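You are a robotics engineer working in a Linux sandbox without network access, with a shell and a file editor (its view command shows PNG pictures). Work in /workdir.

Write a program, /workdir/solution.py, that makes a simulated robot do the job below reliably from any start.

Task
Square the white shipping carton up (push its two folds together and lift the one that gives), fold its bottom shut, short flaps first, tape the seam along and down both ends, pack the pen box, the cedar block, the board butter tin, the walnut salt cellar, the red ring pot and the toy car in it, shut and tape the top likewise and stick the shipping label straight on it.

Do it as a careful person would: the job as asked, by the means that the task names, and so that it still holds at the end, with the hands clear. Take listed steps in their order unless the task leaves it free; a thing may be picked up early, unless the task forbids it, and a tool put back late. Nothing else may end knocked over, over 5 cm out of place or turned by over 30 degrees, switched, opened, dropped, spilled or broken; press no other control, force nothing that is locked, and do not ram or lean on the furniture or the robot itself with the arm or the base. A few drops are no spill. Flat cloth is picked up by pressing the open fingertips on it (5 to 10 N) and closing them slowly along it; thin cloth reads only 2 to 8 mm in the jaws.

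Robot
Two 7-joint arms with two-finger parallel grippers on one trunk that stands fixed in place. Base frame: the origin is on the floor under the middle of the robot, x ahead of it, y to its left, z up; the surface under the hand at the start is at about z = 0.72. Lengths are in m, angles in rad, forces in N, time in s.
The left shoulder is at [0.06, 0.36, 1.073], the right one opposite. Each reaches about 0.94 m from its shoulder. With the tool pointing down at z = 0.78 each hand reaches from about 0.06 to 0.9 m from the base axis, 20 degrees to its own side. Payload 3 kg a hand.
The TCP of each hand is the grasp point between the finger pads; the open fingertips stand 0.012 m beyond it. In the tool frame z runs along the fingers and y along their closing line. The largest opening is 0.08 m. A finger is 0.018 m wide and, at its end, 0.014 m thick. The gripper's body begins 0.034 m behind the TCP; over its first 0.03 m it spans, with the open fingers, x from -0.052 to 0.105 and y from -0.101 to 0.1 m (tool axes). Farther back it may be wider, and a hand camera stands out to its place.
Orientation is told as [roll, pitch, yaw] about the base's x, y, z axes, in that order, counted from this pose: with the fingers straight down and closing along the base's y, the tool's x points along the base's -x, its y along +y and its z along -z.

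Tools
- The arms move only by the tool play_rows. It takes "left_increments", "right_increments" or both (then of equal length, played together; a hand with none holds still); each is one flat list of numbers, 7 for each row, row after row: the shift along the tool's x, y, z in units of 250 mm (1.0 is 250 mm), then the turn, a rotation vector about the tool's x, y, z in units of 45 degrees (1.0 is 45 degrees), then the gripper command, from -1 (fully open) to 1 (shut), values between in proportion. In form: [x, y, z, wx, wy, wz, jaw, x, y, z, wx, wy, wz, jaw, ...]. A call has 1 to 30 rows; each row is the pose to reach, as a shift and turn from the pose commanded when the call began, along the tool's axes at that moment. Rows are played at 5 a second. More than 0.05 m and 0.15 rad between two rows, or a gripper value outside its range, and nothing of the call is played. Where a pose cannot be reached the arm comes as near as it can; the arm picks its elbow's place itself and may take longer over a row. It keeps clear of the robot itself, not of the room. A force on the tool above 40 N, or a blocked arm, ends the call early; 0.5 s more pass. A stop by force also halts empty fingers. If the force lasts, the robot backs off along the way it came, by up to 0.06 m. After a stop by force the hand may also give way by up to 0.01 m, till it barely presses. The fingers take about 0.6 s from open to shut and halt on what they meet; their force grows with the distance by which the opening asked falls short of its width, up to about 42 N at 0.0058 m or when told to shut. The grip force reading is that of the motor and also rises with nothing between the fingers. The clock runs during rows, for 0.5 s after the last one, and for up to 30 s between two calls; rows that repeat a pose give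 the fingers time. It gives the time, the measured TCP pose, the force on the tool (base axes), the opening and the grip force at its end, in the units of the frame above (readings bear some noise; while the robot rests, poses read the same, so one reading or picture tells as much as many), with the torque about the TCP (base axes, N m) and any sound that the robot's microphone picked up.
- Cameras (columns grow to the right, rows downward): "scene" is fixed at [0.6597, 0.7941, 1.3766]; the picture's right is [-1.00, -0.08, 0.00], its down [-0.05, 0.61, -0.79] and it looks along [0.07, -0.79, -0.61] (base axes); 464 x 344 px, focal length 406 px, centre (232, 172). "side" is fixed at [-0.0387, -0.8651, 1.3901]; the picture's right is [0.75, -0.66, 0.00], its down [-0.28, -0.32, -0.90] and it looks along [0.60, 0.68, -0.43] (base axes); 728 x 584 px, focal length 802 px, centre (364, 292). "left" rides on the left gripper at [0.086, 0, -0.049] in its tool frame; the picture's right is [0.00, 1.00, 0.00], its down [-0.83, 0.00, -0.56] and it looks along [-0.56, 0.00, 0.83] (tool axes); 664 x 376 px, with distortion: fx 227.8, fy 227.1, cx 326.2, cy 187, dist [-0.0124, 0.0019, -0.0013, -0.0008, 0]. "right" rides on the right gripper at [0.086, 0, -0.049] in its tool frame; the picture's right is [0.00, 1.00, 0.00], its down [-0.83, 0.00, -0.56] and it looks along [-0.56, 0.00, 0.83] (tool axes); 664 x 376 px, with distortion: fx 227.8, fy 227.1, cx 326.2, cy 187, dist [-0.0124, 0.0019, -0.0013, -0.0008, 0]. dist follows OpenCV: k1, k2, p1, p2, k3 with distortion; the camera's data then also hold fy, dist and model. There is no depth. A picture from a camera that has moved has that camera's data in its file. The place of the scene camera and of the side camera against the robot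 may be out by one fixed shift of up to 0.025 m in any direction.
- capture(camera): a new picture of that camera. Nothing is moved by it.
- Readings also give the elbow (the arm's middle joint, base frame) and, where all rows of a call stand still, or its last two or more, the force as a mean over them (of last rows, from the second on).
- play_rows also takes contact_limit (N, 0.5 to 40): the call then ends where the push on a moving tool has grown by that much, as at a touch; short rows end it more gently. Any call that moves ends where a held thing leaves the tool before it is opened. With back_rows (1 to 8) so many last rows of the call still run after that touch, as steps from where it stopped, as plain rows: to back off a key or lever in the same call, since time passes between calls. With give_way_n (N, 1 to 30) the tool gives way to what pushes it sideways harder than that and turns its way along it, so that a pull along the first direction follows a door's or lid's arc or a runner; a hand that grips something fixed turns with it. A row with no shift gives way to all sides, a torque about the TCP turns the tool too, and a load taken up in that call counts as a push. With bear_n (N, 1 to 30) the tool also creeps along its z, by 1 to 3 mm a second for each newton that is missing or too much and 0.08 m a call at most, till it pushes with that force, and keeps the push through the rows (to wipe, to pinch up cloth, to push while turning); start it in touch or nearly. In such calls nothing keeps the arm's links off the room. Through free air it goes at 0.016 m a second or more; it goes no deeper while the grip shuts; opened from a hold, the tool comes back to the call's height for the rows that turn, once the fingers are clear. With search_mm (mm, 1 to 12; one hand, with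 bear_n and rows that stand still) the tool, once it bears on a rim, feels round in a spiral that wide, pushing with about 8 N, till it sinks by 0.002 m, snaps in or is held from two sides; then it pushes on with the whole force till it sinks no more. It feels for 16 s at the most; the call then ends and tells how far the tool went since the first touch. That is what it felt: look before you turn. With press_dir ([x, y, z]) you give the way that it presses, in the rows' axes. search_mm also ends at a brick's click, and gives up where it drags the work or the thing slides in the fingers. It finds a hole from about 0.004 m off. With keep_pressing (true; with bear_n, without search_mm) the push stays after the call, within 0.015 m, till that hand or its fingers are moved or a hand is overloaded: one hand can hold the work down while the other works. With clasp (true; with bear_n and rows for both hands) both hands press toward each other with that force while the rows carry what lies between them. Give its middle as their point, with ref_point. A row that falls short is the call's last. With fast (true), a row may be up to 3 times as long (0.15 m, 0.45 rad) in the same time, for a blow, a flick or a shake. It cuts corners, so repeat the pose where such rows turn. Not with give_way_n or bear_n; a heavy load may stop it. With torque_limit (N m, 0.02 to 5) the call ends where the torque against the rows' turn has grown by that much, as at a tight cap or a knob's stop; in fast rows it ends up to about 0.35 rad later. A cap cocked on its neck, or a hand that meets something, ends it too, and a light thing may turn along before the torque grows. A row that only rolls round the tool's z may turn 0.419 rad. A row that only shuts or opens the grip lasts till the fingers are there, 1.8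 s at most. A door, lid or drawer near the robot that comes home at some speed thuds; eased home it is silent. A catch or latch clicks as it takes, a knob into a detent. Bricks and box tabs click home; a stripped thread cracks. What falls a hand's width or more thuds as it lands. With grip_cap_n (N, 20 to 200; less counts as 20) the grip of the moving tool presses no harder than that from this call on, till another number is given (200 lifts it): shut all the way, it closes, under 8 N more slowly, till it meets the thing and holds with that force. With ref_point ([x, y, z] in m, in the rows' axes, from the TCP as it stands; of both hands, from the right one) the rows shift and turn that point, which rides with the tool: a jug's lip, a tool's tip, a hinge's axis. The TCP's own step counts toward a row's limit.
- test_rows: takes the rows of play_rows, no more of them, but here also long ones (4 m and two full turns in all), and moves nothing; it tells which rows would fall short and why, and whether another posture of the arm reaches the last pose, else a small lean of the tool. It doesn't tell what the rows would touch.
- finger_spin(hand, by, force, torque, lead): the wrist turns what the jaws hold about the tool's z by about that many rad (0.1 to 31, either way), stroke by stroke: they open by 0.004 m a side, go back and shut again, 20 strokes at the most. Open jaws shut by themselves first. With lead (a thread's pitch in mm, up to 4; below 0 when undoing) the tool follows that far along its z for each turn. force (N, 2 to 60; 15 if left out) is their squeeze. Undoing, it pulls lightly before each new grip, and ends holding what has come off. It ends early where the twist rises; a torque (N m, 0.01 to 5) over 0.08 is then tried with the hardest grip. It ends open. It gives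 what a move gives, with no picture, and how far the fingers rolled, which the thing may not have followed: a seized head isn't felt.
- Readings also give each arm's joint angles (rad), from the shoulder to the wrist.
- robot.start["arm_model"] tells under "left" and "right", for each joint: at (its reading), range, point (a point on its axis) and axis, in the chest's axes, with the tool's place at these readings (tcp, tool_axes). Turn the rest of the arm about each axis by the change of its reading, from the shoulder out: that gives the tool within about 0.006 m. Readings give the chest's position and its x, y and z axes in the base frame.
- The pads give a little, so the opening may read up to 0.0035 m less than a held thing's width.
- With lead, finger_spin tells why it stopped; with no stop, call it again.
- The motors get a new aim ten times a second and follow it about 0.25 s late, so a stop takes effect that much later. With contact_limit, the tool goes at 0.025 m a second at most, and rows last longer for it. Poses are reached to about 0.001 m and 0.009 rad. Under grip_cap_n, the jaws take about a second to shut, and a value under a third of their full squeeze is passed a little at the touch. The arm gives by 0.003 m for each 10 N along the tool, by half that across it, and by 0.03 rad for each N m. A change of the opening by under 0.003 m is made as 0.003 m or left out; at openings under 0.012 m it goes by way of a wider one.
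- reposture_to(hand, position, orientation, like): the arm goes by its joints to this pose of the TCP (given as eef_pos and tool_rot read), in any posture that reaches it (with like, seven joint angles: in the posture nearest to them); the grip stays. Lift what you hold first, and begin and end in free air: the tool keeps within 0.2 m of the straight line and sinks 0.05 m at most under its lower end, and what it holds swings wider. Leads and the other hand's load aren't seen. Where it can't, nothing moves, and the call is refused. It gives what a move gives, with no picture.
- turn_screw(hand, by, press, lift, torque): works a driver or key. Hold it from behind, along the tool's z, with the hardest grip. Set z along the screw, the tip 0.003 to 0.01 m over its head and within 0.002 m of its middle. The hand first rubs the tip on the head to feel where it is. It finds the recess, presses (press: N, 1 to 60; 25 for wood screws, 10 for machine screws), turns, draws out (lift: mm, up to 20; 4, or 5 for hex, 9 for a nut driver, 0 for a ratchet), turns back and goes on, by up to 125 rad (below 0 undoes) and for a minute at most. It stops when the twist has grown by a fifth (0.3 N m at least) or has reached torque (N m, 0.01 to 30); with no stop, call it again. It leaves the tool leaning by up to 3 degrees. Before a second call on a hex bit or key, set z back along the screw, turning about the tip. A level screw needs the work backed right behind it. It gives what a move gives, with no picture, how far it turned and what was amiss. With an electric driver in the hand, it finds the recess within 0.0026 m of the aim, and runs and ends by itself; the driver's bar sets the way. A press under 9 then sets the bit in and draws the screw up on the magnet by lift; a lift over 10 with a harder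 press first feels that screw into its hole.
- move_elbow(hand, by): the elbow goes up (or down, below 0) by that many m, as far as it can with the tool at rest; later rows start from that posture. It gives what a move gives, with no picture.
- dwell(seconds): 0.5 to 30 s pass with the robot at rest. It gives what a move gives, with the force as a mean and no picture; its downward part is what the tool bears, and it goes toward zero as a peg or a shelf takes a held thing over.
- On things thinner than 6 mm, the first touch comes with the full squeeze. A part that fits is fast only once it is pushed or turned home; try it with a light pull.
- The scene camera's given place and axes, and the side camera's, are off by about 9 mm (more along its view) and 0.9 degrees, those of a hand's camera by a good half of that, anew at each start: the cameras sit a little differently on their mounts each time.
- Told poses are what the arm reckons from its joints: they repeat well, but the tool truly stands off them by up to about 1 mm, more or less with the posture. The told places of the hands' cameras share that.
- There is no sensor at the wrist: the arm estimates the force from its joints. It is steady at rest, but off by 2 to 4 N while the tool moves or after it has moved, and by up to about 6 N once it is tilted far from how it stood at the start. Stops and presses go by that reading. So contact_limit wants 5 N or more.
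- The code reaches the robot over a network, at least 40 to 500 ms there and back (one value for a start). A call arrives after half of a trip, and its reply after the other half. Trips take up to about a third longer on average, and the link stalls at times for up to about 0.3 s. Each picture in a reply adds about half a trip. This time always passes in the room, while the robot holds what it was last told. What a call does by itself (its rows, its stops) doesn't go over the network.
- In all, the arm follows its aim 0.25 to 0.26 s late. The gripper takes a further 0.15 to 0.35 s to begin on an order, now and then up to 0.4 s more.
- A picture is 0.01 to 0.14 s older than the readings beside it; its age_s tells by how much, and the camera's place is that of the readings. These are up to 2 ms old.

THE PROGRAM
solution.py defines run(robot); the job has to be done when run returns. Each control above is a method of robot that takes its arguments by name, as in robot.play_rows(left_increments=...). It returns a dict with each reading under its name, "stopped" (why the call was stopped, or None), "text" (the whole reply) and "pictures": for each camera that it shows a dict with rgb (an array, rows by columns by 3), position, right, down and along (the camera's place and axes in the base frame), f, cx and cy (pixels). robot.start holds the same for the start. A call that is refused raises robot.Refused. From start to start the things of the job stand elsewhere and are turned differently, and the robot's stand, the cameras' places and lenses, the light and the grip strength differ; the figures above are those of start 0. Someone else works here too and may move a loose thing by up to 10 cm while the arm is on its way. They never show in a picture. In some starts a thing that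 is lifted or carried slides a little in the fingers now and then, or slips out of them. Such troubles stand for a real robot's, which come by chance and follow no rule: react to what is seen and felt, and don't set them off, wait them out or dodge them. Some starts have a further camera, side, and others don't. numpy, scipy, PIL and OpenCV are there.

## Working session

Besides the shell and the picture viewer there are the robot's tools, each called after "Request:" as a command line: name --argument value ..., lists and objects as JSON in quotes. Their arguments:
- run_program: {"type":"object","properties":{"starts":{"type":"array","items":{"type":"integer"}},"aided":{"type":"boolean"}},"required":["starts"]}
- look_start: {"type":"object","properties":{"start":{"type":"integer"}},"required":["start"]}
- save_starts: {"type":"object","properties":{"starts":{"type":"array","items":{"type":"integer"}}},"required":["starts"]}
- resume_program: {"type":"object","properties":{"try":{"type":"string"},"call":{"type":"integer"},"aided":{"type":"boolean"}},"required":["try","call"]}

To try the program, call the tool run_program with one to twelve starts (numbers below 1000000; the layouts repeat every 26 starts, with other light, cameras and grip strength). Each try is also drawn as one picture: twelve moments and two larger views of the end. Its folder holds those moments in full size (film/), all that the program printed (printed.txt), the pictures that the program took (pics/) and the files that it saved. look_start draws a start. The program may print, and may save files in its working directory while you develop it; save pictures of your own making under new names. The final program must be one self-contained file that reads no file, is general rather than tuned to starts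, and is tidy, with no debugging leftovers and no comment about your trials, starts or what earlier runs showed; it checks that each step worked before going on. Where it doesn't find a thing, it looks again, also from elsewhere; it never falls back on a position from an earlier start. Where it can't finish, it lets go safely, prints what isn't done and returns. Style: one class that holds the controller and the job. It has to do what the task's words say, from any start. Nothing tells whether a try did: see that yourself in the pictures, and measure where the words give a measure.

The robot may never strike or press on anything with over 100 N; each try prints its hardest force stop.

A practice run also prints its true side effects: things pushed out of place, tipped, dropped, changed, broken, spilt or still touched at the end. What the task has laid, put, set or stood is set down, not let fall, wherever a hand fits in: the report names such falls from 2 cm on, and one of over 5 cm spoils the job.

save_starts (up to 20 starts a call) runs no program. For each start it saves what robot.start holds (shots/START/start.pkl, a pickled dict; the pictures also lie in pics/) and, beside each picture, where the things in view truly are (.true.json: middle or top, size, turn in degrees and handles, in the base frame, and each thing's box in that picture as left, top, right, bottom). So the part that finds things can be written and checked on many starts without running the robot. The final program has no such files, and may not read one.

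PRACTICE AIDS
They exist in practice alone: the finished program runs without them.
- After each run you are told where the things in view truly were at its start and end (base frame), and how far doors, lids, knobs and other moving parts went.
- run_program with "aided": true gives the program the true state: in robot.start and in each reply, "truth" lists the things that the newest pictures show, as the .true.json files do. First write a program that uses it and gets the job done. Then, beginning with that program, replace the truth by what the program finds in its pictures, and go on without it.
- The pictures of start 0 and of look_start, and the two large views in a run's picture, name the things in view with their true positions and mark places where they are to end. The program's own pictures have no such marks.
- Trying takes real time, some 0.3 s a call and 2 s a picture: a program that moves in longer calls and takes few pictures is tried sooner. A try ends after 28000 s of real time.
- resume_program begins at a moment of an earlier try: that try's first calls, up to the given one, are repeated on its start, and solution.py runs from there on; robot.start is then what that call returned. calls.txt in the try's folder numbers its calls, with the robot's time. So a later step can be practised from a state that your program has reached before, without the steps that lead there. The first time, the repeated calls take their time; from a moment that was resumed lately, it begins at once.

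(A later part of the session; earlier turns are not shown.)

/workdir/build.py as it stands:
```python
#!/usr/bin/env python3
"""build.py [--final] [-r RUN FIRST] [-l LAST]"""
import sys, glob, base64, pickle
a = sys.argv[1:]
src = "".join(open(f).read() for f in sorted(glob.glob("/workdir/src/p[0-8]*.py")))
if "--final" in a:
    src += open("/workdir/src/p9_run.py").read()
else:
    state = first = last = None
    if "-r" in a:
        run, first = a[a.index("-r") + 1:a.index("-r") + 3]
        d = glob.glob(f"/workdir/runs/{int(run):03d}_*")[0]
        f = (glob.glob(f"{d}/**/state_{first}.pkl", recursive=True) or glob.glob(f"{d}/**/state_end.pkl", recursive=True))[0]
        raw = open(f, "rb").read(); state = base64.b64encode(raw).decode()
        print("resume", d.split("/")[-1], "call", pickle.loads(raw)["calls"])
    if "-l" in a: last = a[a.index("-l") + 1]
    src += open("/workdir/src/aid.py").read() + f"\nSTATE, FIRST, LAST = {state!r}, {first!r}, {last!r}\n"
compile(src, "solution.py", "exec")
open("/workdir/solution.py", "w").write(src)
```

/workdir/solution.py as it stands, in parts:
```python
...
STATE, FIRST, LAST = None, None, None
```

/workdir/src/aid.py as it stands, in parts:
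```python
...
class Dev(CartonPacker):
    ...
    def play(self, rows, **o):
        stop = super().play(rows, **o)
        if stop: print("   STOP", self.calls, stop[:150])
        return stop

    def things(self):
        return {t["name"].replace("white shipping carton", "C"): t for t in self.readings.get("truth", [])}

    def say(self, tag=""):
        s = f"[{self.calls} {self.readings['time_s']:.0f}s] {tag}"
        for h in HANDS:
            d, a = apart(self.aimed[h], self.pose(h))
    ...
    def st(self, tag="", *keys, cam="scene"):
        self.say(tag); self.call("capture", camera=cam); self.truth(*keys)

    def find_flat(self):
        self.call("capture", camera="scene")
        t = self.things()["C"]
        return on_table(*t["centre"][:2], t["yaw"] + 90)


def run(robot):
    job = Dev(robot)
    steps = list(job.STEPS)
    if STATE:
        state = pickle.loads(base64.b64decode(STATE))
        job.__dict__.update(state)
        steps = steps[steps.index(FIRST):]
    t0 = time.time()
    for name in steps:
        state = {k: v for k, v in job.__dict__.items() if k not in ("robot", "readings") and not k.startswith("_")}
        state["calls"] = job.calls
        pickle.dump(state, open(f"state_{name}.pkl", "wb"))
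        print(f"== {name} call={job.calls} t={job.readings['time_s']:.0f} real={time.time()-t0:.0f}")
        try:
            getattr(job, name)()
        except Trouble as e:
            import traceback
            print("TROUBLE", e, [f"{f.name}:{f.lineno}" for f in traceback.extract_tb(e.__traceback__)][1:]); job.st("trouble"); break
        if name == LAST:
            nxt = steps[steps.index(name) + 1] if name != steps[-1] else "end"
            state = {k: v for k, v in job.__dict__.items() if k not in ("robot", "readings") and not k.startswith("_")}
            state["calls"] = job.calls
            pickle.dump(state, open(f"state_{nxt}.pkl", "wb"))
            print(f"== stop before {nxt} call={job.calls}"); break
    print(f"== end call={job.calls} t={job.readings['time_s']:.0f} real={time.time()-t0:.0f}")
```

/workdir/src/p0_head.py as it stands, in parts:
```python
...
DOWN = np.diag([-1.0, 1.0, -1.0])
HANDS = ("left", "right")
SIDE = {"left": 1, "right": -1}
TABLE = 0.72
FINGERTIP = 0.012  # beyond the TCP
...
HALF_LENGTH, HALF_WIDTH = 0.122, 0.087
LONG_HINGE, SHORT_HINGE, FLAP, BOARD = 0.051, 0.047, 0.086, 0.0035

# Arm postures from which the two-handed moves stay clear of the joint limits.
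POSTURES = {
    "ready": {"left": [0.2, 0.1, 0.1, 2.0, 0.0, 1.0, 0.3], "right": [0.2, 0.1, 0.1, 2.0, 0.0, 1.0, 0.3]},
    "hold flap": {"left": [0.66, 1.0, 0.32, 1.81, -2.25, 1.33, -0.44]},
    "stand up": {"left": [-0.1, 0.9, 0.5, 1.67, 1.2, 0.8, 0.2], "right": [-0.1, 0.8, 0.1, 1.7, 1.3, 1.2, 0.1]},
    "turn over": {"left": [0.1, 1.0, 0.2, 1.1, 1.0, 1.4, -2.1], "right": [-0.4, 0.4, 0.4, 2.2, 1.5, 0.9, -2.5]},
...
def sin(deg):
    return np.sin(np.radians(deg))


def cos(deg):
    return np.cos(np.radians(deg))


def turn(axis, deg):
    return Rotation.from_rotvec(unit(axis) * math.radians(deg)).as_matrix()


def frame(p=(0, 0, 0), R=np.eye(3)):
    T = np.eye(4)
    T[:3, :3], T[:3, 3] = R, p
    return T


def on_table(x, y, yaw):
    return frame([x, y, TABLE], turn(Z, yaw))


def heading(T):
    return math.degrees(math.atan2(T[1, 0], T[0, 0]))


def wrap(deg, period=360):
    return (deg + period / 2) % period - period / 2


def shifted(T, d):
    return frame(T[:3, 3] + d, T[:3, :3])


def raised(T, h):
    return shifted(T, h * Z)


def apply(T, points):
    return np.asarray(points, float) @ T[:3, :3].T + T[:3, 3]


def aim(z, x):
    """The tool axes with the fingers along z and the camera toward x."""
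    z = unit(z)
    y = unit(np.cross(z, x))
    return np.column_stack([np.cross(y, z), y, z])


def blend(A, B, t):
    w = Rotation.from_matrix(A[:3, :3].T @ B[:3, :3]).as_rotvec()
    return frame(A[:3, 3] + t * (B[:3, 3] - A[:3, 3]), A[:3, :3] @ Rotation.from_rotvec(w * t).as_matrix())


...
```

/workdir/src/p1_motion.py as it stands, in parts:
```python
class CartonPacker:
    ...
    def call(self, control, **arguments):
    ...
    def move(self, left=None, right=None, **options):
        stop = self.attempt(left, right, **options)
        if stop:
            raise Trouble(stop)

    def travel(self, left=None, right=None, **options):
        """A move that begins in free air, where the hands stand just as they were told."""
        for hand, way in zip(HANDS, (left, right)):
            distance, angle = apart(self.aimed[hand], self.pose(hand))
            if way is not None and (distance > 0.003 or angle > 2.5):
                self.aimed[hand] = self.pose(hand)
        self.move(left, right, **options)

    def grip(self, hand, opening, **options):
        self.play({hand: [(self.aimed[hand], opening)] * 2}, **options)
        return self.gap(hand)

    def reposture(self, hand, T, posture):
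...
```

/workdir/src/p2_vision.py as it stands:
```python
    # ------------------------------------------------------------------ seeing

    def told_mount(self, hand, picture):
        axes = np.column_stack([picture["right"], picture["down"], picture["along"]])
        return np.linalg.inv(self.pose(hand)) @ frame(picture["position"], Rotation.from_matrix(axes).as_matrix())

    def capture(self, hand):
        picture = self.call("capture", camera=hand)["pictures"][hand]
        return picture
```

```bash
cd /workdir/src
python3 - <<'E'
import re
s=open('p1_motion.py').read()
s+='''    def rise(self, *hands, height=1.05):
        self.travel(**{hand: raised(self.aimed[hand], max(0.0, height - self.aimed[hand][2, 3])) for hand in hands})

    def park(self, *hands):
        """Straight up, then out of the other hand's way with open jaws."""
        self.travel(**{hand: [raised(self.aimed[hand], max(0.0, 1.05 - self.aimed[hand][2, 3])), (PARKED[hand], 0.08)]
                       for hand in hands})

    def reset(self, *hands):
        """Park the hands with their arms in the usual posture."""
        for hand in hands:
            self.rise(hand)
            self.reposture(hand, PARKED[hand], "ready")

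'''
open('p1_motion.py','w').write(s)
s=open('p0_head.py').read()
s+='''PARKED = {"left": frame([0.52, 0.28, 1.06], DOWN), "right": frame([0.52, -0.40, 1.06], DOWN)}


'''
open('p0_head.py','w').write(s)
s=open('p2_vision.py').read()
s+='''    def viewpoint(self, hand, target, azimuth, slant, distance):
        """The tool pose whose camera looks at the target from that azimuth and slant from the vertical."""
        out = turn(Z, azimuth) @ X
        along = -(out * sin(slant) + Z * cos(slant))
        right = np.cross(Z, out)
        camera = frame(np.asarray(target) - distance * along, np.column_stack([right, np.cross(along, right), along]))
        return camera @ np.linalg.inv(self.mount[hand])

    def view_box(self):
        target = self.box[:3, 3] + Z * (self.deck - 0.01)
        self.rise(*HANDS)
        self.travel(**{hand: (self.viewpoint(hand, target, 122 * SIDE[hand], 48, 0.38), 0.08) for hand in HANDS})
        return [self.capture(hand) for hand in HANDS]

'''
open('p2_vision.py','w').write(s)
E
cat > p3_job.py <<'E'
    # ------------------------------------------------------------------ squaring the carton up

    @staticmethod
    def at_left_fold(flat, push, lean=0.0):
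        return flat @ frame([0, 0.129 - push, 0.0135], turn(X, lean) @ aim(-Z, Y))

    @staticmethod
    def at_right_fold(flat, angle, push):
        y = -0.129 - 0.17 * cos(angle) - BOARD * min(1, 1.2 * sin(angle)) + push
        z = max(0.0135, 0.0045 + 0.17 * sin(angle) - np.interp(angle, [80, 100], [0, 0.004]))
        return flat @ frame([0, y, z], aim(-Z, Y))

    def push_folds(self):
        """Slide the flat carton to a clear place, push its folds together and lift the right one."""
        goal = on_table(0.68, -0.055, 0)
        self.find_flat()
        flat = self.tube
        left, right = self.at_left_fold(flat, -0.006, 12), self.at_right_fold(flat, 0, -0.008)
        self.travel([(raised(left, 0.2), 0.04), raised(left, 0.03)], [(raised(right, 0.2), 0.04), raised(right, 0.03)])
        self.move(left, right, pace=0.01)
        way = [blend(flat, goal, t) for t in np.linspace(0, 1, 6)]
        self.move([self.at_left_fold(at, 0.007, 12) for at in way],
                  [self.at_right_fold(at, 0, 0.007) for at in way], pace=0.006, twist=2)
        self.st("slid")
        self.move(self.at_left_fold(goal, 0.014), self.at_right_fold(goal, 0, 0.014), pace=0.003, twist=3)
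        arc = [(angle, np.interp(angle, [8, 25], [0.014, 0.003])) for angle in (6, 10, 15, 20, 25, 33, 42, 50)]
        self.move([self.at_left_fold(goal, push) for _, push in arc],
                  [self.at_right_fold(goal, angle, push) for angle, push in arc], pace=0.008)
        self.move(right=[self.at_right_fold(goal, angle, 0.003) for angle in (40, 30, 20)]
                  + [self.at_right_fold(goal, 8, -0.006)], pace=0.015)
        self.move(left=self.at_left_fold(goal, -0.005), pace=0.005)
        self.tube, self.shear = goal, 10
        self.rise(*HANDS, height=0.95)

    def break_creases(self):
        """Pin the lowest flap down and fold the tube well past square, so that it stays open."""
        level = aim([cos(12), 0, -sin(12)], Z)
        lookout = frame([0.46, -0.08, 0.93], level)
        self.travel(right=frame([0.66, -0.40, 0.95], self.aimed["right"][:3, :3]))
        self.reposture("left", frame([0.50, 0.1, 0.95], level), "hold flap")
        self.travel(left=(lookout, 0.08))
        self.capture("left")
        self.find_flat()
        tube, start = self.tube, self.shear

        def pin(x, z):
            return tube @ frame([x, -0.065, z], level)

        near = self.at_right_fold(tube, start, -0.008)
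        self.travel([(pin(-0.19, 0.1), 0), pin(-0.17, 0.018)], [(raised(near, 0.15), 0.04), raised(near, 0.03)])
        self.move([pin(-0.133, 0.018), pin(-0.133, 0.0095)], near, pace=0.008)
        self.st("pinned")
        self.move(right=[self.at_right_fold(tube, angle, 0.002) for angle in np.linspace(start, 134, 32)], pace=0.02)
        self.st("over")
        self.move(right=[self.at_right_fold(tube, angle, 0.002) for angle in np.linspace(134, 75, 12)]
                  + [self.at_right_fold(tube, 55, -0.005)], pace=0.03)
        self.move([pin(-0.133, 0.025), pin(-0.2, 0.04)], raised(self.aimed["right"], 0.05), pace=0.02)
        self.travel((lookout, 0.08), frame([0.66, -0.36, 1.0], DOWN))
        self.shear = 80
        self.capture("left")
        self.find_flat()
        self.st("open")

    @staticmethod
    def clasp(middle, half, roll, droop):
        """Both hands on either side of a frame's origin, fingertips that far out along its y."""
        reach = half + FINGERTIP * cos(droop) + 0.007 * abs(sin(droop))
        return {hand: middle @ frame(side * reach * Y, turn(Y, roll) @ aim(-side * Y, Z) @ turn(Y, -droop))
                for hand, side in SIDE.items()}

    def move_clasped(self, stations, **options):
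        self.move(**{hand: [station[hand] for station in stations] for hand in HANDS}, **options)

    def stand_up(self):
        """Clasp the end walls and stand the tube on its top flaps."""
        held = self.tube @ frame([0, -0.13 * cos(self.shear) / sin(self.shear), 0.13])
        self.travel(left=frame([0.46, 0.12, 0.97], self.aimed["left"][:3, :3]))
        for hand in HANDS:
            self.reposture(hand, self.clasp(shifted(held, [-0.04, 0, 0.12]), 0.19, -35, 13)[hand], "stand up")
        self.travel(**{hand: (T, 0.05) for hand, T in self.clasp(held, 0.15, -35, 13).items()})
        self.move(**self.clasp(held, 0.118, -35, 13), pace=0.005)
        self.st("clasped")
        x, y = WORKPLACE[:2]
        stations = [self.clasp(raised(held, 0.06), 0.118, -35, 13)]
        stations += [self.clasp(frame([x + 0.043 * sin(a), y, 0.9 + 0.043 * cos(a)]), 0.118, a - 35, 13)
                     for a in range(0, 91, 10)]
        self.move_clasped(stations, pace=0.02, twist=6)
        down = frame([x + 0.043, y, TABLE + 0.136])
        self.move(**self.clasp(down, 0.118, 55, 13), pace=0.008)
        self.st("down")
        self.move(**self.clasp(down, 0.15, 55, 13), pace=0.01)
        self.travel(**self.clasp(raised(down, 0.2), 0.2, 0, 30))
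        self.box, self.deck = on_table(x, y, -90), 0.187
        self.reset(*HANDS)

E
cat > p4_job.py <<'E'
    # ------------------------------------------------------------------ flaps

    def on_deck(self, p, R):
        """A pose given in the box's axes, from the middle of its upper opening."""
        return self.box @ frame(np.asarray(p) + self.deck * Z, R)

    def at_short_flap(self, end, angle, press=0.003):
        """The shut fingertips on the edge of a short flap, and on its face once it lies low."""
        inward = -end * X
        along = inward * sin(angle) + Z * cos(angle)
        back = np.interp(angle, [50, 90, 125], [0, 0.022, 0.03])
        if angle > 90:
            tip = (FLAP - back - 0.014) * along + 0.014 * inward
        else:
            tip = (FLAP - np.interp(angle, [40, 70], [press, 0])) * along - back * inward
        hinge = [end * HALF_LENGTH, 0.022, SHORT_HINGE - LONG_HINGE]
        return self.on_deck(hinge + tip + (FINGERTIP + 0.002 * sin(angle)) * Z, aim(-Z, -Y))

    def fold_short_flaps(self):
        """Fold each short flap well into the box, so that it springs back only part of the way."""
        self.find_box()
        self.park("left")
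        for end in (1, -1):
            start = self.flaps[end, 0]
            first = self.at_short_flap(end, start)
            over = self.on_deck([0, 0, FLAP + 0.045], np.eye(3))[2, 3]
            self.travel(right=[(raised(first, over - first[2, 3]), 0), raised(first, 0.012)])
            self.move(right=first, pace=0.005)
            self.move(right=[self.at_short_flap(end, angle) for angle in np.linspace(start, 125, 26)], pace=0.02)
            self.st("short")
            self.move(right=[self.at_short_flap(end, angle, 0) for angle in np.linspace(125, 65, 7)], pace=0.03)
            self.rise("right", height=over)
        self.find_box()
        self.st("shorts")

    def turn_box(self):
        """Pinch a long flap and turn the standing tube to where the gun can run along its seam."""
        self.park("left")
        goal = on_table(*WORKPLACE)
        pinch = frame([0, -HALF_WIDTH, self.deck + 0.068], aim(-Z, -X))
        self.travel(right=[(raised(self.box @ pinch, 0.075), 0.04)])
        self.move(right=self.box @ pinch, pace=0.02)
        self.grip("right", 0, grip_cap_n=20)
        self.move(right=[blend(self.box, goal, t) @ pinch for t in np.linspace(0, 1, 9)], twist=4.5)
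        self.grip("right", 0.04)
        self.box = goal
        self.find_box()
        self.st("turned")

    def at_long_flap(self, side, angle, press=0.004):
        """The fingertips on the edge of a long flap, leaning in from its side."""
        inward = -side * Y
        along, outward = inward * sin(angle) + Z * cos(angle), Z * sin(angle) - inward * cos(angle)
        R = turn(X, -side * 30) @ aim(-Z, side * Y)
        tip = side * HALF_WIDTH * Y + (FLAP - np.interp(angle, [45, 80], [press, 0])) * along + 0.002 * outward
        if angle >= 60:
            tip -= 0.008 * (along + R[:, 0])
        return self.on_deck(tip - FINGERTIP * R[:, 2], R)

    def fold_long_flaps(self):
        """One hand keeps the short flaps down until the first long flap covers them."""
        def arc(side, start, end, press=0.004):
            return [self.at_long_flap(side, angle, press)
                    for angle in np.linspace(start, end, int(abs(end - start) / 5) + 2)]

        holder = self.on_deck([0, 0.044, 0.009], aim(-Z, Y))
        first = self.at_long_flap(-1, self.flaps[0, -1])
        self.travel([(raised(holder, 0.12), 0.08), raised(holder, 0.05)],
                    [(raised(first, 0.06), 0.06), raised(first, 0.015)])
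        self.move(left=holder, pace=0.01)
        self.st("held")
        self.move(right=first, pace=0.005)
        self.move(right=arc(-1, self.flaps[0, -1], 40), pace=0.02)
        second = self.at_long_flap(1, self.flaps[0, 1])
        self.move(left=[shifted(holder, 0.11 * Z + 0.01 * self.box[:3, 1]), (raised(second, 0.03), 0.06)], pace=0.02)
        self.move(right=arc(-1, 40, 92), pace=0.02)
        self.st("long1")
        away = shifted(first, 0.05 * Z - 0.1 * self.box[:3, 1])
        self.move(right=arc(-1, 90, 40, 0)[::2] + [raised(self.at_long_flap(-1, 40), 0.03), away], pace=0.02)
        self.move(left=[raised(second, 0.01), second], pace=0.005)
        self.move(left=arc(1, self.flaps[0, 1], 92), pace=0.02)
        self.move(left=arc(1, 90, 40, 0)[::2] + [raised(self.at_long_flap(1, 40), 0.05)], pace=0.02)
        self.find_box()
        self.st("longs")

    STEPS = ["push_folds", "break_creases", "stand_up", "fold_short_flaps", "turn_box", "fold_long_flaps"]
E
python3 - <<'E'
s=open('p0_head.py').read()
s=s.replace('''# Arm postures''','''# Where the box stands while it is shut and taped (x, y, heading): the gun's whole path is in reach there.
WORKPLACE = (0.68, -0.12, -20)

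# Arm postures''')
open('p0_head.py','w').write(s)
s=open('aid.py').read()
a=s.index('    def find_flat'); b=s.index('def run(robot)')
s=s[:a]+'''    def find_flat(self):
        self.call("capture", camera="scene")
        T = self.things(); t = T["C"]
        self.tube = on_table(*t["centre"][:2], t["yaw"] + 90)
        self.shear = [T[n]["now"] if "back" not in n else 180 - T[n]["now"] for n in ("C right wall", "C left wall", "C back wall") if n in T][0]

    def true_box(self, T):
        t = T["C"]; yaw = heading(self.box) + wrap(t["yaw"] - heading(self.box), 180)
        shear = [T[n]["now"] if "back" not in n else 180 - T[n]["now"] for n in ("C right wall", "C left wall", "C back wall") if n in T]
        c = np.array(t["centre"]); v = turn(Z, yaw) @ Y
        if "C back wall" in T: m = (c + T["C back wall"]["centre"]) / 2
        else: m = c + v * 0.087 * np.sign(v @ (self.box[:3, 3] - c))
        box = on_table(m[0], m[1], yaw); flaps = {k: 0.0 for k in ((1, 0), (-1, 0), (0, 1), (0, -1))}
        for n, f in T.items():
            if "flap" in n and f["pivot"][2] > TABLE + self.deck - 0.02:
                p = apply(np.linalg.inv(box), f["pivot"])
                flaps[(int(np.sign(p[0])), 0) if abs(p[0]) > abs(p[1]) else (0, int(np.sign(p[1])))] = f["now"]
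        return box, flaps

    def capture(self, hand):
        r = super().capture(hand)
        self._seen = {**getattr(self, "_seen", {}), **self.things()}
        return r

    def find_box(self):
        self._seen = {}
        self.view_box()
        self.box, self.flaps = self.true_box(self._seen)
        print("   box", self.box[:2, 3].round(4), round(heading(self.box)), self.flaps)


'''+s[b:]
open('aid.py','w').write(s)
E
cd ..; ./build.py
```

```text
(no output)
```

Request:
run_program --starts '[1]' --aided true

```text
start 1: the program ran to its end; ended at 158 s after 77 calls; force stops 0; side effects: none; picture: runs/036_start1/film.png
truly, at the start (base frame, m): white shipping carton middle [0.728, -0.021, 0.722], turned -104.0 degrees; pen box middle [0.925, 0.225, 0.747], turned -89.0 degrees; white shipping carton inside top [0.685, -0.01, 0.808], turned -104.0 degrees; cedar block middle [0.758, 0.182, 0.746], turned -93.0 degrees; board butter tin middle [0.843, 0.273, 0.748], turned -90.0 degrees; walnut salt cellar middle [0.843, 0.179, 0.753], turned -90.0 degrees; red ring pot middle [0.758, 0.276, 0.752], turned -90.0 degrees; toy car middle [0.683, 0.227, 0.752], turned -86.0 degrees; shipping label middle [0.926, -0.286, 0.795], turned -102.0 degrees; white shipping carton back bottom flap middle [0.596, -0.162, 0.732], turned to 0.0 degrees (shut 90.0, open 0.0); white shipping carton right bottom flap middle [0.591, -0.197, 0.725], turned to -0.0 degrees (shut 90.0, open 0.0); white shipping carton back wall middle [0.687, -0.185, 0.732], turned to 178.0 degrees (shut 90.0, open 0.0); white shipping carton front bottom flap middle [0.637, 0.002, 0.722], turned to 0.0 degrees (shut 90.0, open 0.0); white shipping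 carton right wall middle [0.678, -0.22, 0.725], turned to 2.0 degrees (shut 90.0, open 0.0); white shipping carton left bottom flap middle [0.65, 0.036, 0.729], turned to 0.0 degrees (shut 90.0, open 0.0); order board middle [0.803, 0.226, 0.727], turned -90.0 degrees
truly, at the end (base frame, m): white shipping carton middle [0.65, -0.202, 0.856], turned -20.0 degrees; pen box middle [0.925, 0.225, 0.747], turned -89.0 degrees; white shipping carton inside top [0.68, -0.12, 0.901], turned -20.0 degrees; cedar block middle [0.758, 0.182, 0.746], turned -93.0 degrees; board butter tin middle [0.843, 0.273, 0.748], turned -90.0 degrees; walnut salt cellar middle [0.843, 0.179, 0.753], turned -90.0 degrees; red ring pot middle [0.758, 0.276, 0.752], turned -90.0 degrees; toy car middle [0.683, 0.227, 0.752], turned -86.0 degrees; shipping label middle [0.926, -0.286, 0.795], turned -102.0 degrees; white shipping carton back bottom flap middle [0.717, -0.041, 0.95], turned to -0.4 degrees (shut 90.0, open 0.0); white shipping carton front bottom flap middle [0.65, -0.202, 0.95], turned to -0.3 degrees (shut 90.0, open 0.0); white shipping carton left bottom flap middle [0.603, -0.094, 0.926], turned to 57.6 degrees (shut 90.0, open 0.0); white shipping carton back wall middle [0.717, -0.042, 0.856], turned to 92.8 degrees (shut 90.0, open 0.0); white shipping carton left wall middle [0.569, -0.08, 0.856], turned to 87.2 degrees (shut 90.0, open 0.0); white shipping carton right bottom flap middle [0.765, -0.15, 0.927], turned to 56.3 degrees (shut 90.0, open 0.0); white shipping carton right wall middle [0.798, -0.163, 0.856], turned to 87.2 degrees (shut 90.0, open 0.0)
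truly, parts that move: white shipping carton back bottom flap turns from 90 (shut) to 0 (open) degrees: 0 at the start, -0.4 to 0 on the way, -0.4 at the end; white shipping carton right bottom flap turns from 90 (shut) to 0 (open) degrees: -0 at the start, -0 to 109.1 on the way, 56.3 at the end; white shipping carton back wall turns from 90 (shut) to 0 (open) degrees: 178 at the start, 45 to 178 on the way, 92.8 at the end; white shipping carton front bottom flap turns from 90 (shut) to 0 (open) degrees: 0 at the start, -0.6 to 0 on the way, -0.3 at the end; white shipping carton right wall turns from 90 (shut) to 0 (open) degrees: 2 at the start, 2 to 135 on the way, 87.2 at the end; white shipping carton left bottom flap turns from 90 (shut) to 0 (open) degrees: 0 at the start, 0 to 109.8 on the way, 57.6 at the end; white shipping carton left wall turns from 90 (shut) to 0 (open) degrees: 2 at the start, 2 to 91.5 on the way, 87.2 at the end; white shipping carton left top flap turns from 90 (shut) to 0 (open) degrees: 0 at the start, 0 to 0.1 on the way, 0.1 at the end
22] y-91.0 t0; baW=178; leW=2; riW=2
== break_creases call=10 t=22 real=29
[17 32s] pinned | l [0.561,-0.124,0.734] e5.0 F[-1,3,15] g0.0000 | r [0.692,-0.364,0.756] e0.8 F[0,0,-1] g0.0400
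      T: C [0.693, -0.059, 0.722] y-90.0 t0; baW=170; riW=10
[20 40s] over | l [0.561,-0.125,0.734] e5.1 F[-1,3,13] g0.0000 | r [0.694,-0.074,0.849] e6.9 F[-1,-9,11] g0.0400
      T: C [0.694, -0.054, 0.722] y-89.0 t0; baW=45; riW=135
[26 49s] open | l [0.46,-0.08,0.93] e0.2 F[-1,2,2] g0.0797 | r [0.659,-0.36,1.0] e0.9 F[1,1,-1] g0.0400
      T: C [0.694, -0.054, 0.722] y-89.0 t0; baW=107; riW=73
== stand_up call=27 t=49 real=60
[32 65s] clasped | l [0.693,0.048,0.851] e10.3 F[-2,19,10] g0.0499 | r [0.699,-0.235,0.852] e10.5 F[4,-15,3] g0.0505
      T: C [0.695, -0.06, 0.722] y-89.0 t0; baW=104; leW=76; riW=76
[35 73s] down | l [0.725,0.017,0.856] e6.6 F[0,11,10] g0.0499 | r [0.723,-0.258,0.856] e6.6 F[1,-15,-1] g0.0502
      T: C [0.59, -0.12, 0.857] y-92.0 t90; baW=88; leW=92; riW=92
== fold_short_flaps call=42 t=83 real=90
   box [ 0.676  -0.1215] -91 {(1, 0): -0.0, (-1, 0): 0.0, (0, 1): 0.0, (0, -1): 0.0}
[50 105s] short | l [0.52,0.28,1.06] e0.6 F[-1,1,0] g0.0781 | r [0.696,-0.195,0.893] e1.0 F[2,1,3] g0.0000
      T: C [0.582, -0.153, 0.856] y-89.0 t90; baW=92; rbf=109; riW=88
[56 117s] short | l [0.52,0.28,1.06] e0.2 F[0,0,1] g0.0781 | r [0.701,-0.044,0.906] e14.6 F[1,6,21] g0.0000
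      T: C [0.582, -0.156, 0.886] y-91.0 t91; baW=92; btf=2; lbf=110; leW=88
   box [ 0.668 -0.193] -90 {(1, 0): 56.3, (-1, 0): 57.6, (0, 1): -0.4, (0, -1): -0.6}
[63 126s] shorts | l [0.545,0.087,1.059] e0.1 F[0,0,4] g0.0781 | r [0.546,-0.329,1.059] e0.9 F[1,-3,-1] g0.0800
      T: C [0.581, -0.193, 0.856] y-90.0 t90; lbf=58; leW=87; rbf=56; riW=87
== turn_box call=64 t=126 real=127
   box [ 0.6835 -0.122 ] -20 {(1, 0): 56.3, (-1, 0): 57.6, (0, 1): -0.4, (0, -1): -0.3}
[74 150s] turned | l [0.549,0.088,1.058] e0.8 F[0,1,6] g0.0781 | r [0.549,-0.328,1.059] e0.5 F[2,-1,-2] g0.0800
      T: C [0.65, -0.202, 0.856] y-20.0 t90; baW=93; lbf=58; leW=87; rbf=56
== fold_long_flaps call=75 t=150 real=148
   STOP 76 the left hand fell short by 0.124 m and 60 degrees
TROUBLE the left hand fell short by 0.124 m and 60 degrees ['fold_long_flaps:407', 'travel:193', 'move:185']
[76 157s] trouble | l [0.635,-0.009,1.044] e0.0 F[-1,1,2] g0.0781 | r [0.609,-0.259,1.06] e0.0 F[0,-1,-1] g0.0679
      T: C [0.65, -0.202, 0.856] y-20.0 t90; baW=93; lbf=58; leW=87; rbf=56; riW=87
== end call=77 t=157 real=152
```

```bash
cd /workdir; ls runs/036_start1/pics | grep png | tr '\n' ' '; cat runs/020_start9/printed.txt | cut -c1-260 | grep -v TEXT;  cat runs/016_start9/printed.txt | cut -c1-260 | grep -v TEXT
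```

```text
000_left.png 000_right.png 000_scene.png 000_side.png 001_scene.png 006_scene.png 018_left.png 019_scene.png 022_scene.png 026_scene.png 031_left.png 032_scene.png 033_scene.png 041_scene.png 045_scene.png 056_left.png 057_right.png 064_scene.png 072_scene.png 078_left.png 079_right.png 080_scene.png 091_left.png 092_right.png 093_scene.png 095_scene.png [143.8] 0.008 | l p=[0.6, 0.25, 1.051] e=0.9/0.006 F=[1.1, -4.2, 3.6] g=0.0800 | r p=[0.702, -0.243, 1.006] e=0.4/0.003 F=[-0.5, -1.1, -0.5] g=0.0000
[144.6] 0.004 | l p=[0.6, 0.25, 1.051] e=0.9/0.006 F=[1.1, -4.2, 3.6] g=0.0800 | r p=[0.702, -0.243, 1.001] e=0.8/0.003 F=[0.5, -0.4, -2.8] g=0.0000
[145.3] 0.002 | l p=[0.6, 0.25, 1.051] e=0.9/0.006 F=[1.1, -4.2, 3.7] g=0.0800 | r p=[0.702, -0.243, 1.001] e=1.1/0.003 F=[0.4, 0.2, 0.6] g=0.0000
[146.1] 0.0 | l p=[0.6, 0.25, 1.051] e=0.9/0.006 F=[1.1, -4.2, 3.7] g=0.0800 | r p=[0.702, -0.243, 1.001] e=3.0/0.003 F=[-0.5, -0.1, 3.2] g=0.0000
[147.6] 10 | l p=[0.6, 0.25, 1.051] e=0.9/0.006 F=[1.0, -4.3, 3.7] g=0.0800 | r p=[0.702, -0.229, 1.0] e=3.2/0.005 F=[0.0, -1.8, 4.6] g=0.0000
   T: C [0.593, -0.12, 0.856] yaw -90.0 tilt 90; baW=90; bbf=0; fbf=0; in [0.68, -0.12, 0.901]; lbf=-0; rbf=9; riW=90; rtf=-0
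[149.3] 20 | l p=[0.6, 0.25, 1.051] e=0.9/0.006 F=[1.0, -4.3, 3.7] g=0.0800 | r p=[0.702, -0.215, 0.997] e=3.2/0.005 F=[-0.4, -1.9, 4.2] g=0.0000
   T: C [0.593, -0.12, 0.856] yaw -90.0 tilt 90; baW=90; bbf=0; fbf=0; in [0.68, -0.12, 0.901]; lbf=-0; rbf=18; riW=90; rtf=-0
[150.9] 40 | l p=[0.6, 0.25, 1.051] e=0.9/0.006 F=[0.9, -4.3, 3.7] g=0.0800 | r p=[0.702, -0.189, 0.983] e=3.4/0.003 F=[-0.3, 0.9, 5.3] g=0.0000
   T: C [0.593, -0.12, 0.856] yaw -90.0 tilt 90; baW=90; bbf=0; fbf=0; in [0.68, -0.12, 0.901]; lbf=-0; rbf=38; riW=90; rtf=-0
[152.6] 60 | l p=[0.6, 0.25, 1.051] e=0.9/0.006 F=[0.9, -4.3, 3.6] g=0.0800 | r p=[0.701, -0.174, 0.961] e=2.6/0.003 F=[-0.1, 1.7, 2.9] g=0.0000
   T: C [0.591, -0.124, 0.856] yaw -90.0 tilt 90; baW=91; bbf=0; fbf=0; in [0.678, -0.124, 0.901]; lbf=-0; leW=89; rbf=59; riW=89
[154.2] 90 | l p=[0.6, 0.25, 1.051] e=0.9/0.006 F=[0.7, -4.1, 3.7] g=0.0800 | r p=[0.701, -0.178, 0.918] e=1.8/0.002 F=[-0.6, 2.5, 1.6] g=0.0000
   T: C [0.588, -0.14, 0.856] yaw -89.0 tilt 90; baW=92; bbf=0; btf=0; fbf=0; in [0.675, -0.139, 0.901]; lbf=-0; rbf=89; riW=88
[155.9] 125 | l p=[0.6, 0.25, 1.051] e=0.9/0.006 F=[0.6, -4.2, 3.7] g=0.0800 | r p=[0.702, -0.195, 0.893] e=0.7/0.004 F=[1.3, 0.1, 2.7] g=0.0000
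   T: C [0.589, -0.154, 0.856] yaw -89.0 tilt 90; baW=92; bbf=0; btf=0; fbf=0; in [0.675, -0.153, 0.901]; rbf=108; riW=88; rtf=-0
[157.3] rel | l p=[0.601, 0.25, 1.051] e=0.9/0.006 F=[0.4, -4.4, 3.5] g=0.0800 | r p=[0.701, -0.195, 1.032] e=0.9/0.003 F=[-0.7, 0.6, -2.0] g=0.0000
   T: C [0.588, -0.158, 0.856] yaw -89.0 tilt 90; baW=92; bbf=0; fbf=0; in [0.674, -0.156, 0.901]; lbf=-0; leW=88; rbf=55; riW=88
[142.3] pre | l p=[0.706, 0.032, 0.958] e=1.9/0.004 F=[1.9, -2.0, 2.4] g=0.0000 | r p=[0.706, -0.275, 0.957] e=0.5/0.002 F=[-2.0, 1.8, 0.4] g=0.0000
   T: C [0.593, -0.12, 0.856] yaw -90.0 tilt 90; baW=90; bbf=0; fbf=0; lbf=-0; leW=90; rbf=-0; riW=90; rtf=-0
[145.4] 45 | l p=[0.707, -0.022, 0.95] e=2.4/0.005 F=[-0.2, 3.3, 0.4] g=0.0000 | r p=[0.707, -0.221, 0.949] e=2.8/0.004 F=[-1.8, -5.6, 0.3] g=0.0000
   T: C [0.595, -0.111, 0.856] yaw -90.0 tilt 90; bbf=0; fbf=0; lbf=50; leW=90; ltf=0; rbf=36; riW=90; rtf=-0
[148.4] rel | l p=[0.707, 0.027, 0.95] e=1.5/0.004 F=[-0.8, -3.1, 1.8] g=0.0000 | r p=[0.706, -0.269, 0.949] e=0.7/0.004 F=[0.1, 0.9, -0.3] g=0.0000
   T: C [0.594, -0.11, 0.856] yaw -90.0 tilt 90; baW=90; bbf=0; fbf=0; lbf=23; leW=90; ltf=0; rbf=16; riW=90
[151.4] 90 | l p=[0.707, -0.048, 0.924] e=3.7/0.006 F=[0.9, 0.4, 5.1] g=0.0000 | r p=[0.708, -0.197, 0.924] e=5.8/0.007 F=[-0.6, -6.5, 6.0] g=0.0000
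   T: C [0.596, -0.107, 0.856] yaw -90.0 tilt 90; baW=91; bbf=0; fbf=-0; lbf=88; leW=89; rbf=84; riW=89; rtf=-0
[153.7] rel | l p=[0.706, 0.027, 0.95] e=1.1/0.003 F=[0.0, -3.2, 0.5] g=0.0000 | r p=[0.706, -0.269, 0.949] e=0.7/0.002 F=[0.5, 1.4, 0.3] g=0.0000
   T: C [0.594, -0.105, 0.856] yaw -90.0 tilt 90; bbf=0; fbf=-0; lbf=44; leW=90; ltf=0; rbf=42; riW=90; rtf=-0
[156.7] 110 | l p=[0.707, -0.043, 0.909] e=4.0/0.004 F=[2.9, 0.0, 5.9] g=0.0000 | r p=[0.706, -0.198, 0.909] e=3.4/0.002 F=[-1.2, -2.6, 5.3] g=0.0000
   T: C [0.597, -0.11, 0.856] yaw -90.0 tilt 90; baW=92; bbf=0; fbf=-1; lbf=106; leW=88; rbf=111; riW=88; rtf=-0
[159.0] rel | l p=[0.705, 0.027, 0.951] e=1.6/0.003 F=[0.9, -3.3, 2.6] g=0.0000 | r p=[0.706, -0.269, 0.949] e=0.7/0.003 F=[-1.1, 1.6, -1.2] g=0.0000
   T: C [0.596, -0.11, 0.856] yaw -90.0 tilt 90; bbf=0; fbf=-1; lbf=54; leW=88; ltf=0; rbf=57; riW=88; rtf=-0
[162.0] 125 | l p=[0.707, -0.043, 0.897] e=4.5/0.003 F=[0.8, -1.2, 7.7] g=0.0000 | r p=[0.706, -0.199, 0.896] e=2.6/0.000 F=[-0.9, -0.1, 6.3] g=0.0000
   T: C [0.597, -0.112, 0.856] yaw -90.0 tilt 90; baW=92; bbf=-0; lbf=120; leW=88; ltf=0; rbf=127; riW=88; rtf=-0
[164.3] rel | l p=[0.705, 0.027, 0.951] e=2.0/0.004 F=[0.7, -3.1, 1.1] g=0.0000 | r p=[0.705, -0.269, 0.949] e=1.0/0.003 F=[0.5, 2.2, 0.7] g=0.0000
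   T: C [0.596, -0.115, 0.856] yaw -90.0 tilt 90; bbf=-0; fbf=-2; lbf=62; leW=88; ltf=0; rbf=66; riW=88; rtf=-0
[184.9] later | l p=[0.706, 0.027, 0.951] e=1.7/0.005 F=[0.2, -2.8, 1.0] g=0.0000 | r p=[0.705, -0.269, 0.948] e=0.9/0.004 F=[0.6, 1.5, 0.6] g=0.0000
   T: C [0.596, -0.115, 0.856] yaw -90.0 tilt 90; bbf=-0; fbf=-2; lbf=62; leW=88; ltf=0; rbf=66; riW=88; rtf=-0
```

```bash
cd /workdir/src
python3 - <<'E'
s=open('p4_job.py').read()
a=s.index('    def at_short_flap'); b=s.index('    def fold_short_flaps')
s=s[:a]+'''    def at_short_flap(self, end, angle, press=0.003):
        """The shut fingertips ride on a short flap without sliding: on its edge, and past level on their corner."""
        inward = -end * X
        along, outward = inward * sin(angle) + Z * cos(angle), Z * sin(angle) - inward * cos(angle)
        if angle <= 90:
            tip = FLAP * along - 0.005 * inward - np.interp(angle, [40, 70], [press, 0]) * along
        else:
            tip = (FLAP - 0.019) * along + 0.014 * inward
        hinge = [end * HALF_LENGTH, 0.026, SHORT_HINGE - LONG_HINGE]
        return self.on_deck(hinge + tip + 0.002 * outward * sin(angle) + FINGERTIP * Z, aim(-Z, -Y))

'''+s[b:]
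open('p4_job.py','w').write(s)
s=open('aid.py').read()
s=s.replace('''        if stop: print("   STOP", self.calls, stop[:150])
''','''        if stop:
            print("   STOP", self.calls, stop[:250], {h: self.readings[h + "_joint angles"] for h in rows})
            if "fell short" in stop:
                a = {}
                for h in rows:
                    D = np.linalg.inv(self.aimed[h]) @ rows[h][-1][0]
                    a[h + "_increments"] = [float(v) for v in (*(D[:3, 3] / .25), *(Rotation.from_matrix(D[:3, :3]).as_rotvec() * 4 / math.pi), 0)]
                print("   TEST", self.call("test_rows", **a)["text"][:600])
''')
open('aid.py','w').write(s)
E
cd ..; ./build.py -r 36 fold_short_flaps
```

```text
resume 036_start1 call 42
```

Request:
resume_program --try "036_start1" --call 42 --aided true

```text
start 1: the program crashed; ended at 83 s after 0 calls; force stops 0; side effects: none; picture: runs/037_start1/film.png
truly, at the start (base frame, m): white shipping carton middle [0.728, -0.021, 0.722], turned -104.0 degrees; pen box middle [0.925, 0.225, 0.747], turned -89.0 degrees; white shipping carton inside top [0.685, -0.01, 0.808], turned -104.0 degrees; cedar block middle [0.758, 0.182, 0.746], turned -93.0 degrees; board butter tin middle [0.843, 0.273, 0.748], turned -90.0 degrees; walnut salt cellar middle [0.843, 0.179, 0.753], turned -90.0 degrees; red ring pot middle [0.758, 0.276, 0.752], turned -90.0 degrees; toy car middle [0.683, 0.227, 0.752], turned -86.0 degrees; shipping label middle [0.926, -0.286, 0.795], turned -102.0 degrees; white shipping carton back bottom flap middle [0.596, -0.162, 0.732], turned to 0.0 degrees (shut 90.0, open 0.0); white shipping carton right bottom flap middle [0.591, -0.197, 0.725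], turned to -0.0 degrees (shut 90.0, open 0.0); white shipping carton back wall middle [0.687, -0.185, 0.732], turned to 178.0 degrees (shut 90.0, open 0.0); white shipping carton front bottom flap middle [0.637, 0.002, 0.722], turned to 0.0 degrees (shut 90.0, open 0.0); white shipping carton right wall middle [0.678, -0.22, 0.725], turned to 2.0 degrees (shut 90.0, open 0.0); white shipping carton left bottom flap middle [0.65, 0.036, 0.729], turned to 0.0 degrees (shut 90.0, open 0.0); order board middle [0.803, 0.226, 0.727], turned -90.0 degrees
truly, at the end (base frame, m): white shipping carton middle [0.588, -0.12, 0.856], turned -91.0 degrees; pen box middle [0.925, 0.225, 0.747], turned -89.0 degrees; white shipping carton inside top [0.675, -0.122, 0.901], turned -91.0 degrees; cedar block middle [0.758, 0.182, 0.746], turned -93.0 degrees; board butter tin middle [0.843, 0.273, 0.748], turned -90.0 degrees; walnut salt cellar middle [0.843, 0.179, 0.753], turned -90.0 degrees; red ring pot middle [0.758, 0.276, 0.752], turned -90.0 degrees; toy car middle [0.683, 0.227, 0.752], turned -86.0 degrees; shipping label middle [0.926, -0.286, 0.795], turned -102.0 degrees; white shipping carton right bottom flap middle [0.673, -0.242, 0.946], turned to -0.0 degrees (shut 90.0, open 0.0); white shipping carton right wall middle [0.674, -0.242, 0.856], turned to 90.9 degrees (shut 90.0, open 0.0); white shipping carton front bottom flap middle [0.588, -0.12, 0.95], turned to 0.0 degrees (shut 90.0, open 0.0); white shipping carton left bottom flap middle [0.677, 0.002, 0.946], turned to 0.0 degrees (shut 90.0, open 0.0); white shipping carton right top flap middle [0.673, -0.242, 0.767], turned to -0.0 degrees (shut 90.0, open 0.0); white shipping carton left wall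 middle [0.677, 0.002, 0.856], turned to 90.9 degrees (shut 90.0, open 0.0); white shipping carton back bottom flap middle [0.762, -0.12, 0.95], turned to 0.0 degrees (shut 90.0, open 0.0)
truly, parts that move: white shipping carton back bottom flap turns from 90 (shut) to 0 (open) degrees: 0 at the start, 0 to 0 on the way, 0 at the end; white shipping carton right bottom flap turns from 90 (shut) to 0 (open) degrees: -0 at the start, -0 to -0 on the way, -0 at the end; white shipping carton back wall turns from 90 (shut) to 0 (open) degrees: 178 at the start, 45 to 178 on the way, 89.1 at the end; white shipping carton front bottom flap turns from 90 (shut) to 0 (open) degrees: 0 at the start, 0 to 0 on the way, 0 at the end; white shipping carton right wall turns from 90 (shut) to 0 (open) degrees: 2 at the start, 2 to 135 on the way, 90.9 at the end; white shipping carton left bottom flap turns from 90 (shut) to 0 (open) degrees: 0 at the start, 0 to 0 on the way, 0 at the end; white shipping carton left wall turns from 90 (shut) to 0 (open) degrees: 2 at the start, 2 to 91.6 on the way, 90.9 at the end; white shipping carton left top flap turns from 90 (shut) to 0 (open) degrees: 0 at the start, 0 to 0 on the way, 0 at the end
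Traceback (most recent call last):
  File "solution.py", line 506, in run
    job = Dev(robot)
  File "solution.py", line 118, in __init__
    self.mount = {hand: self.told_mount(hand, robot.start["pictures"][hand]) for hand in HANDS}
                                              ~~~~~~~~~~~~~~~~~~~~~~~^^^^^^
KeyError: 'left'
```

```bash
cd /workdir/src
python3 - <<'E'
s=open('aid.py').read()
s=s.replace('''    job = Dev(robot)
''','''    job = Dev.__new__(Dev) if STATE else Dev(robot)
    job.robot, job.readings = robot, dict(robot.start)
''')
open('aid.py','w').write(s)
E
cd ..; ./build.py -r 36 fold_short_flaps
```

```text
resume 036_start1 call 42
```

Request:
resume_program --try "036_start1" --call 42 --aided true

```text
start 1: the program ran to its end; ended at 156 s after 36 calls; force stops 0; side effects: none; picture: runs/038_start1/film.png
truly, at the start (base frame, m): white shipping carton middle [0.728, -0.021, 0.722], turned -104.0 degrees; pen box middle [0.925, 0.225, 0.747], turned -89.0 degrees; white shipping carton inside top [0.685, -0.01, 0.808], turned -104.0 degrees; cedar block middle [0.758, 0.182, 0.746], turned -93.0 degrees; board butter tin middle [0.843, 0.273, 0.748], turned -90.0 degrees; walnut salt cellar middle [0.843, 0.179, 0.753], turned -90.0 degrees; red ring pot middle [0.758, 0.276, 0.752], turned -90.0 degrees; toy car middle [0.683, 0.227, 0.752], turned -86.0 degrees; shipping label middle [0.926, -0.286, 0.795], turned -102.0 degrees; white shipping carton back bottom flap middle [0.596, -0.162, 0.732], turned to 0.0 degrees (shut 90.0, open 0.0); white shipping carton right bottom flap middle [0.591, -0.197, 0.725], turned to -0.0 degrees (shut 90.0, open 0.0); white shipping carton back wall middle [0.687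, -0.185, 0.732], turned to 178.0 degrees (shut 90.0, open 0.0); white shipping carton front bottom flap middle [0.637, 0.002, 0.722], turned to 0.0 degrees (shut 90.0, open 0.0); white shipping carton right wall middle [0.678, -0.22, 0.725], turned to 2.0 degrees (shut 90.0, open 0.0); white shipping carton left bottom flap middle [0.65, 0.036, 0.729], turned to 0.0 degrees (shut 90.0, open 0.0); order board middle [0.803, 0.226, 0.727], turned -90.0 degrees
truly, at the end (base frame, m): white shipping carton middle [0.65, -0.202, 0.856], turned -20.0 degrees; pen box middle [0.925, 0.225, 0.747], turned -89.0 degrees; white shipping carton inside top [0.68, -0.12, 0.901], turned -20.0 degrees; cedar block middle [0.758, 0.182, 0.746], turned -93.0 degrees; board butter tin middle [0.843, 0.273, 0.748], turned -90.0 degrees; walnut salt cellar middle [0.843, 0.179, 0.753], turned -90.0 degrees; red ring pot middle [0.758, 0.276, 0.752], turned -90.0 degrees; toy car middle [0.683, 0.227, 0.752], turned -86.0 degrees; shipping label middle [0.926, -0.286, 0.795], turned -102.0 degrees; white shipping carton front bottom flap middle [0.65, -0.202, 0.95], turned to -0.2 degrees (shut 90.0, open 0.0); white shipping carton back bottom flap middle [0.717, -0.041, 0.95], turned to -0.3 degrees (shut 90.0, open 0.0); white shipping carton left bottom flap middle [0.605, -0.094, 0.922], turned to 64.6 degrees (shut 90.0, open 0.0); white shipping carton back wall middle [0.716, -0.041, 0.856], turned to 92.6 degrees (shut 90.0, open 0.0); white shipping carton left wall middle [0.569, -0.079, 0.856], turned to 87.4 degrees (shut 90.0, open 0.0); white shipping carton right bottom flap middle [0.762, -0.148, 0.922], turned to 65.0 degrees (shut 90.0, open 0.0); white shipping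 carton right wall middle [0.798, -0.163, 0.856], turned to 87.4 degrees (shut 90.0, open 0.0)
truly, parts that move: white shipping carton back bottom flap turns from 90 (shut) to 0 (open) degrees: 0 at the start, -0.3 to 0 on the way, -0.3 at the end; white shipping carton right bottom flap turns from 90 (shut) to 0 (open) degrees: -0 at the start, -0 to 124 on the way, 65 at the end; white shipping carton back wall turns from 90 (shut) to 0 (open) degrees: 178 at the start, 89.1 to 178 on the way, 92.6 at the end; white shipping carton front bottom flap turns from 90 (shut) to 0 (open) degrees: 0 at the start, -0.6 to 0 on the way, -0.2 at the end; white shipping carton right wall turns from 90 (shut) to 0 (open) degrees: 2 at the start, 2 to 90.9 on the way, 87.4 at the end; white shipping carton left bottom flap turns from 90 (shut) to 0 (open) degrees: 0 at the start, -0.1 to 123.3 on the way, 64.6 at the end; white shipping carton right top flap turns from 90 (shut) to 0 (open) degrees: -0 at the start, -0 to -0 on the way, -0 at the end; white shipping carton left wall turns from 90 (shut) to 0 (open) degrees: 90.9 at the start, 87.4 to 90.9 on the way, 87.4 at the end
== fold_short_flaps call=42 t=83 real=0
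   box [ 0.675  -0.1215] -91 {(1, 0): -0.0, (-1, 0): 0.0, (0, 1): 0.0, (0, -1): 0.0}
[50 104s] short | l [0.52,0.28,1.06] e0.3 F[0,1,0] g0.0781 | r [0.7,-0.174,0.879] e1.5 F[2,0,4] g0.0000
      T: C [0.584, -0.119, 0.856] y-89.0 t90; baW=92; rbf=124; riW=88
[56 117s] short | l [0.52,0.28,1.06] e0.6 F[-1,1,0] g0.0781 | r [0.702,-0.071,0.88] e1.9 F[1,0,5] g0.0000
      T: C [0.585, -0.118, 0.856] y-90.0 t90; baW=92; lbf=123; leW=88; rbf=84
   box [ 0.672 -0.118] -90 {(1, 0): 65.0, (-1, 0): 64.7, (0, 1): -0.3, (0, -1): -0.6}
[63 125s] shorts | l [0.543,0.088,1.059] e0.7 F[1,2,4] g0.0781 | r [0.544,-0.33,1.059] e0.4 F[0,-3,-1] g0.0800
      T: C [0.585, -0.118, 0.856] y-90.0 t90; lbf=65; leW=88; rbf=65; riW=88
== turn_box call=64 t=125 real=36
   box [ 0.683  -0.1215] -20 {(1, 0): 65.0, (-1, 0): 64.6, (0, 1): -0.3, (0, -1): -0.2}
[74 149s] turned | l [0.549,0.089,1.059] e0.7 F[0,0,5] g0.0781 | r [0.549,-0.329,1.06] e0.8 F[3,-4,-1] g0.0800
      T: C [0.65, -0.202, 0.856] y-20.0 t90; baW=93; lbf=65; leW=87; rbf=65
== fold_long_flaps call=75 t=149 real=58
   STOP 76 the left hand fell short by 0.125 m and 60 degrees {'left': [0.822, 0.543, -0.197, 1.382, 2.855, -0.572, 1.311], 'right': [1.861, -0.52, -1.494, 2.093, 2.386, -0.316, 1.702]}
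   TEST left hand would fall short: row 1 (row 1: joint 5, 6 at its end (1 is at the shoulder); short by 0.123 m and 1.047 rad; another posture of the arm reaches the last pose)
right hand would fall short: row 1 (row 1: joint 5, 6 at its end (1 is at the shoulder); short by 0.044 m and 0.698 rad; another posture of the arm reaches the last pose)
TROUBLE the left hand fell short by 0.125 m and 60 degrees ['fold_long_flaps:406', 'travel:193', 'move:185']
[77 156s] trouble | l [0.634,-0.008,1.045] e0.0 F[0,1,1] g0.0781 | r [0.61,-0.259,1.059] e0.0 F[2,-2,-2] g0.0679
      T: C [0.65, -0.202, 0.856] y-20.0 t90; baW=93; lbf=65; leW=87; rbf=65; riW=87
== end call=78 t=156 real=63
```

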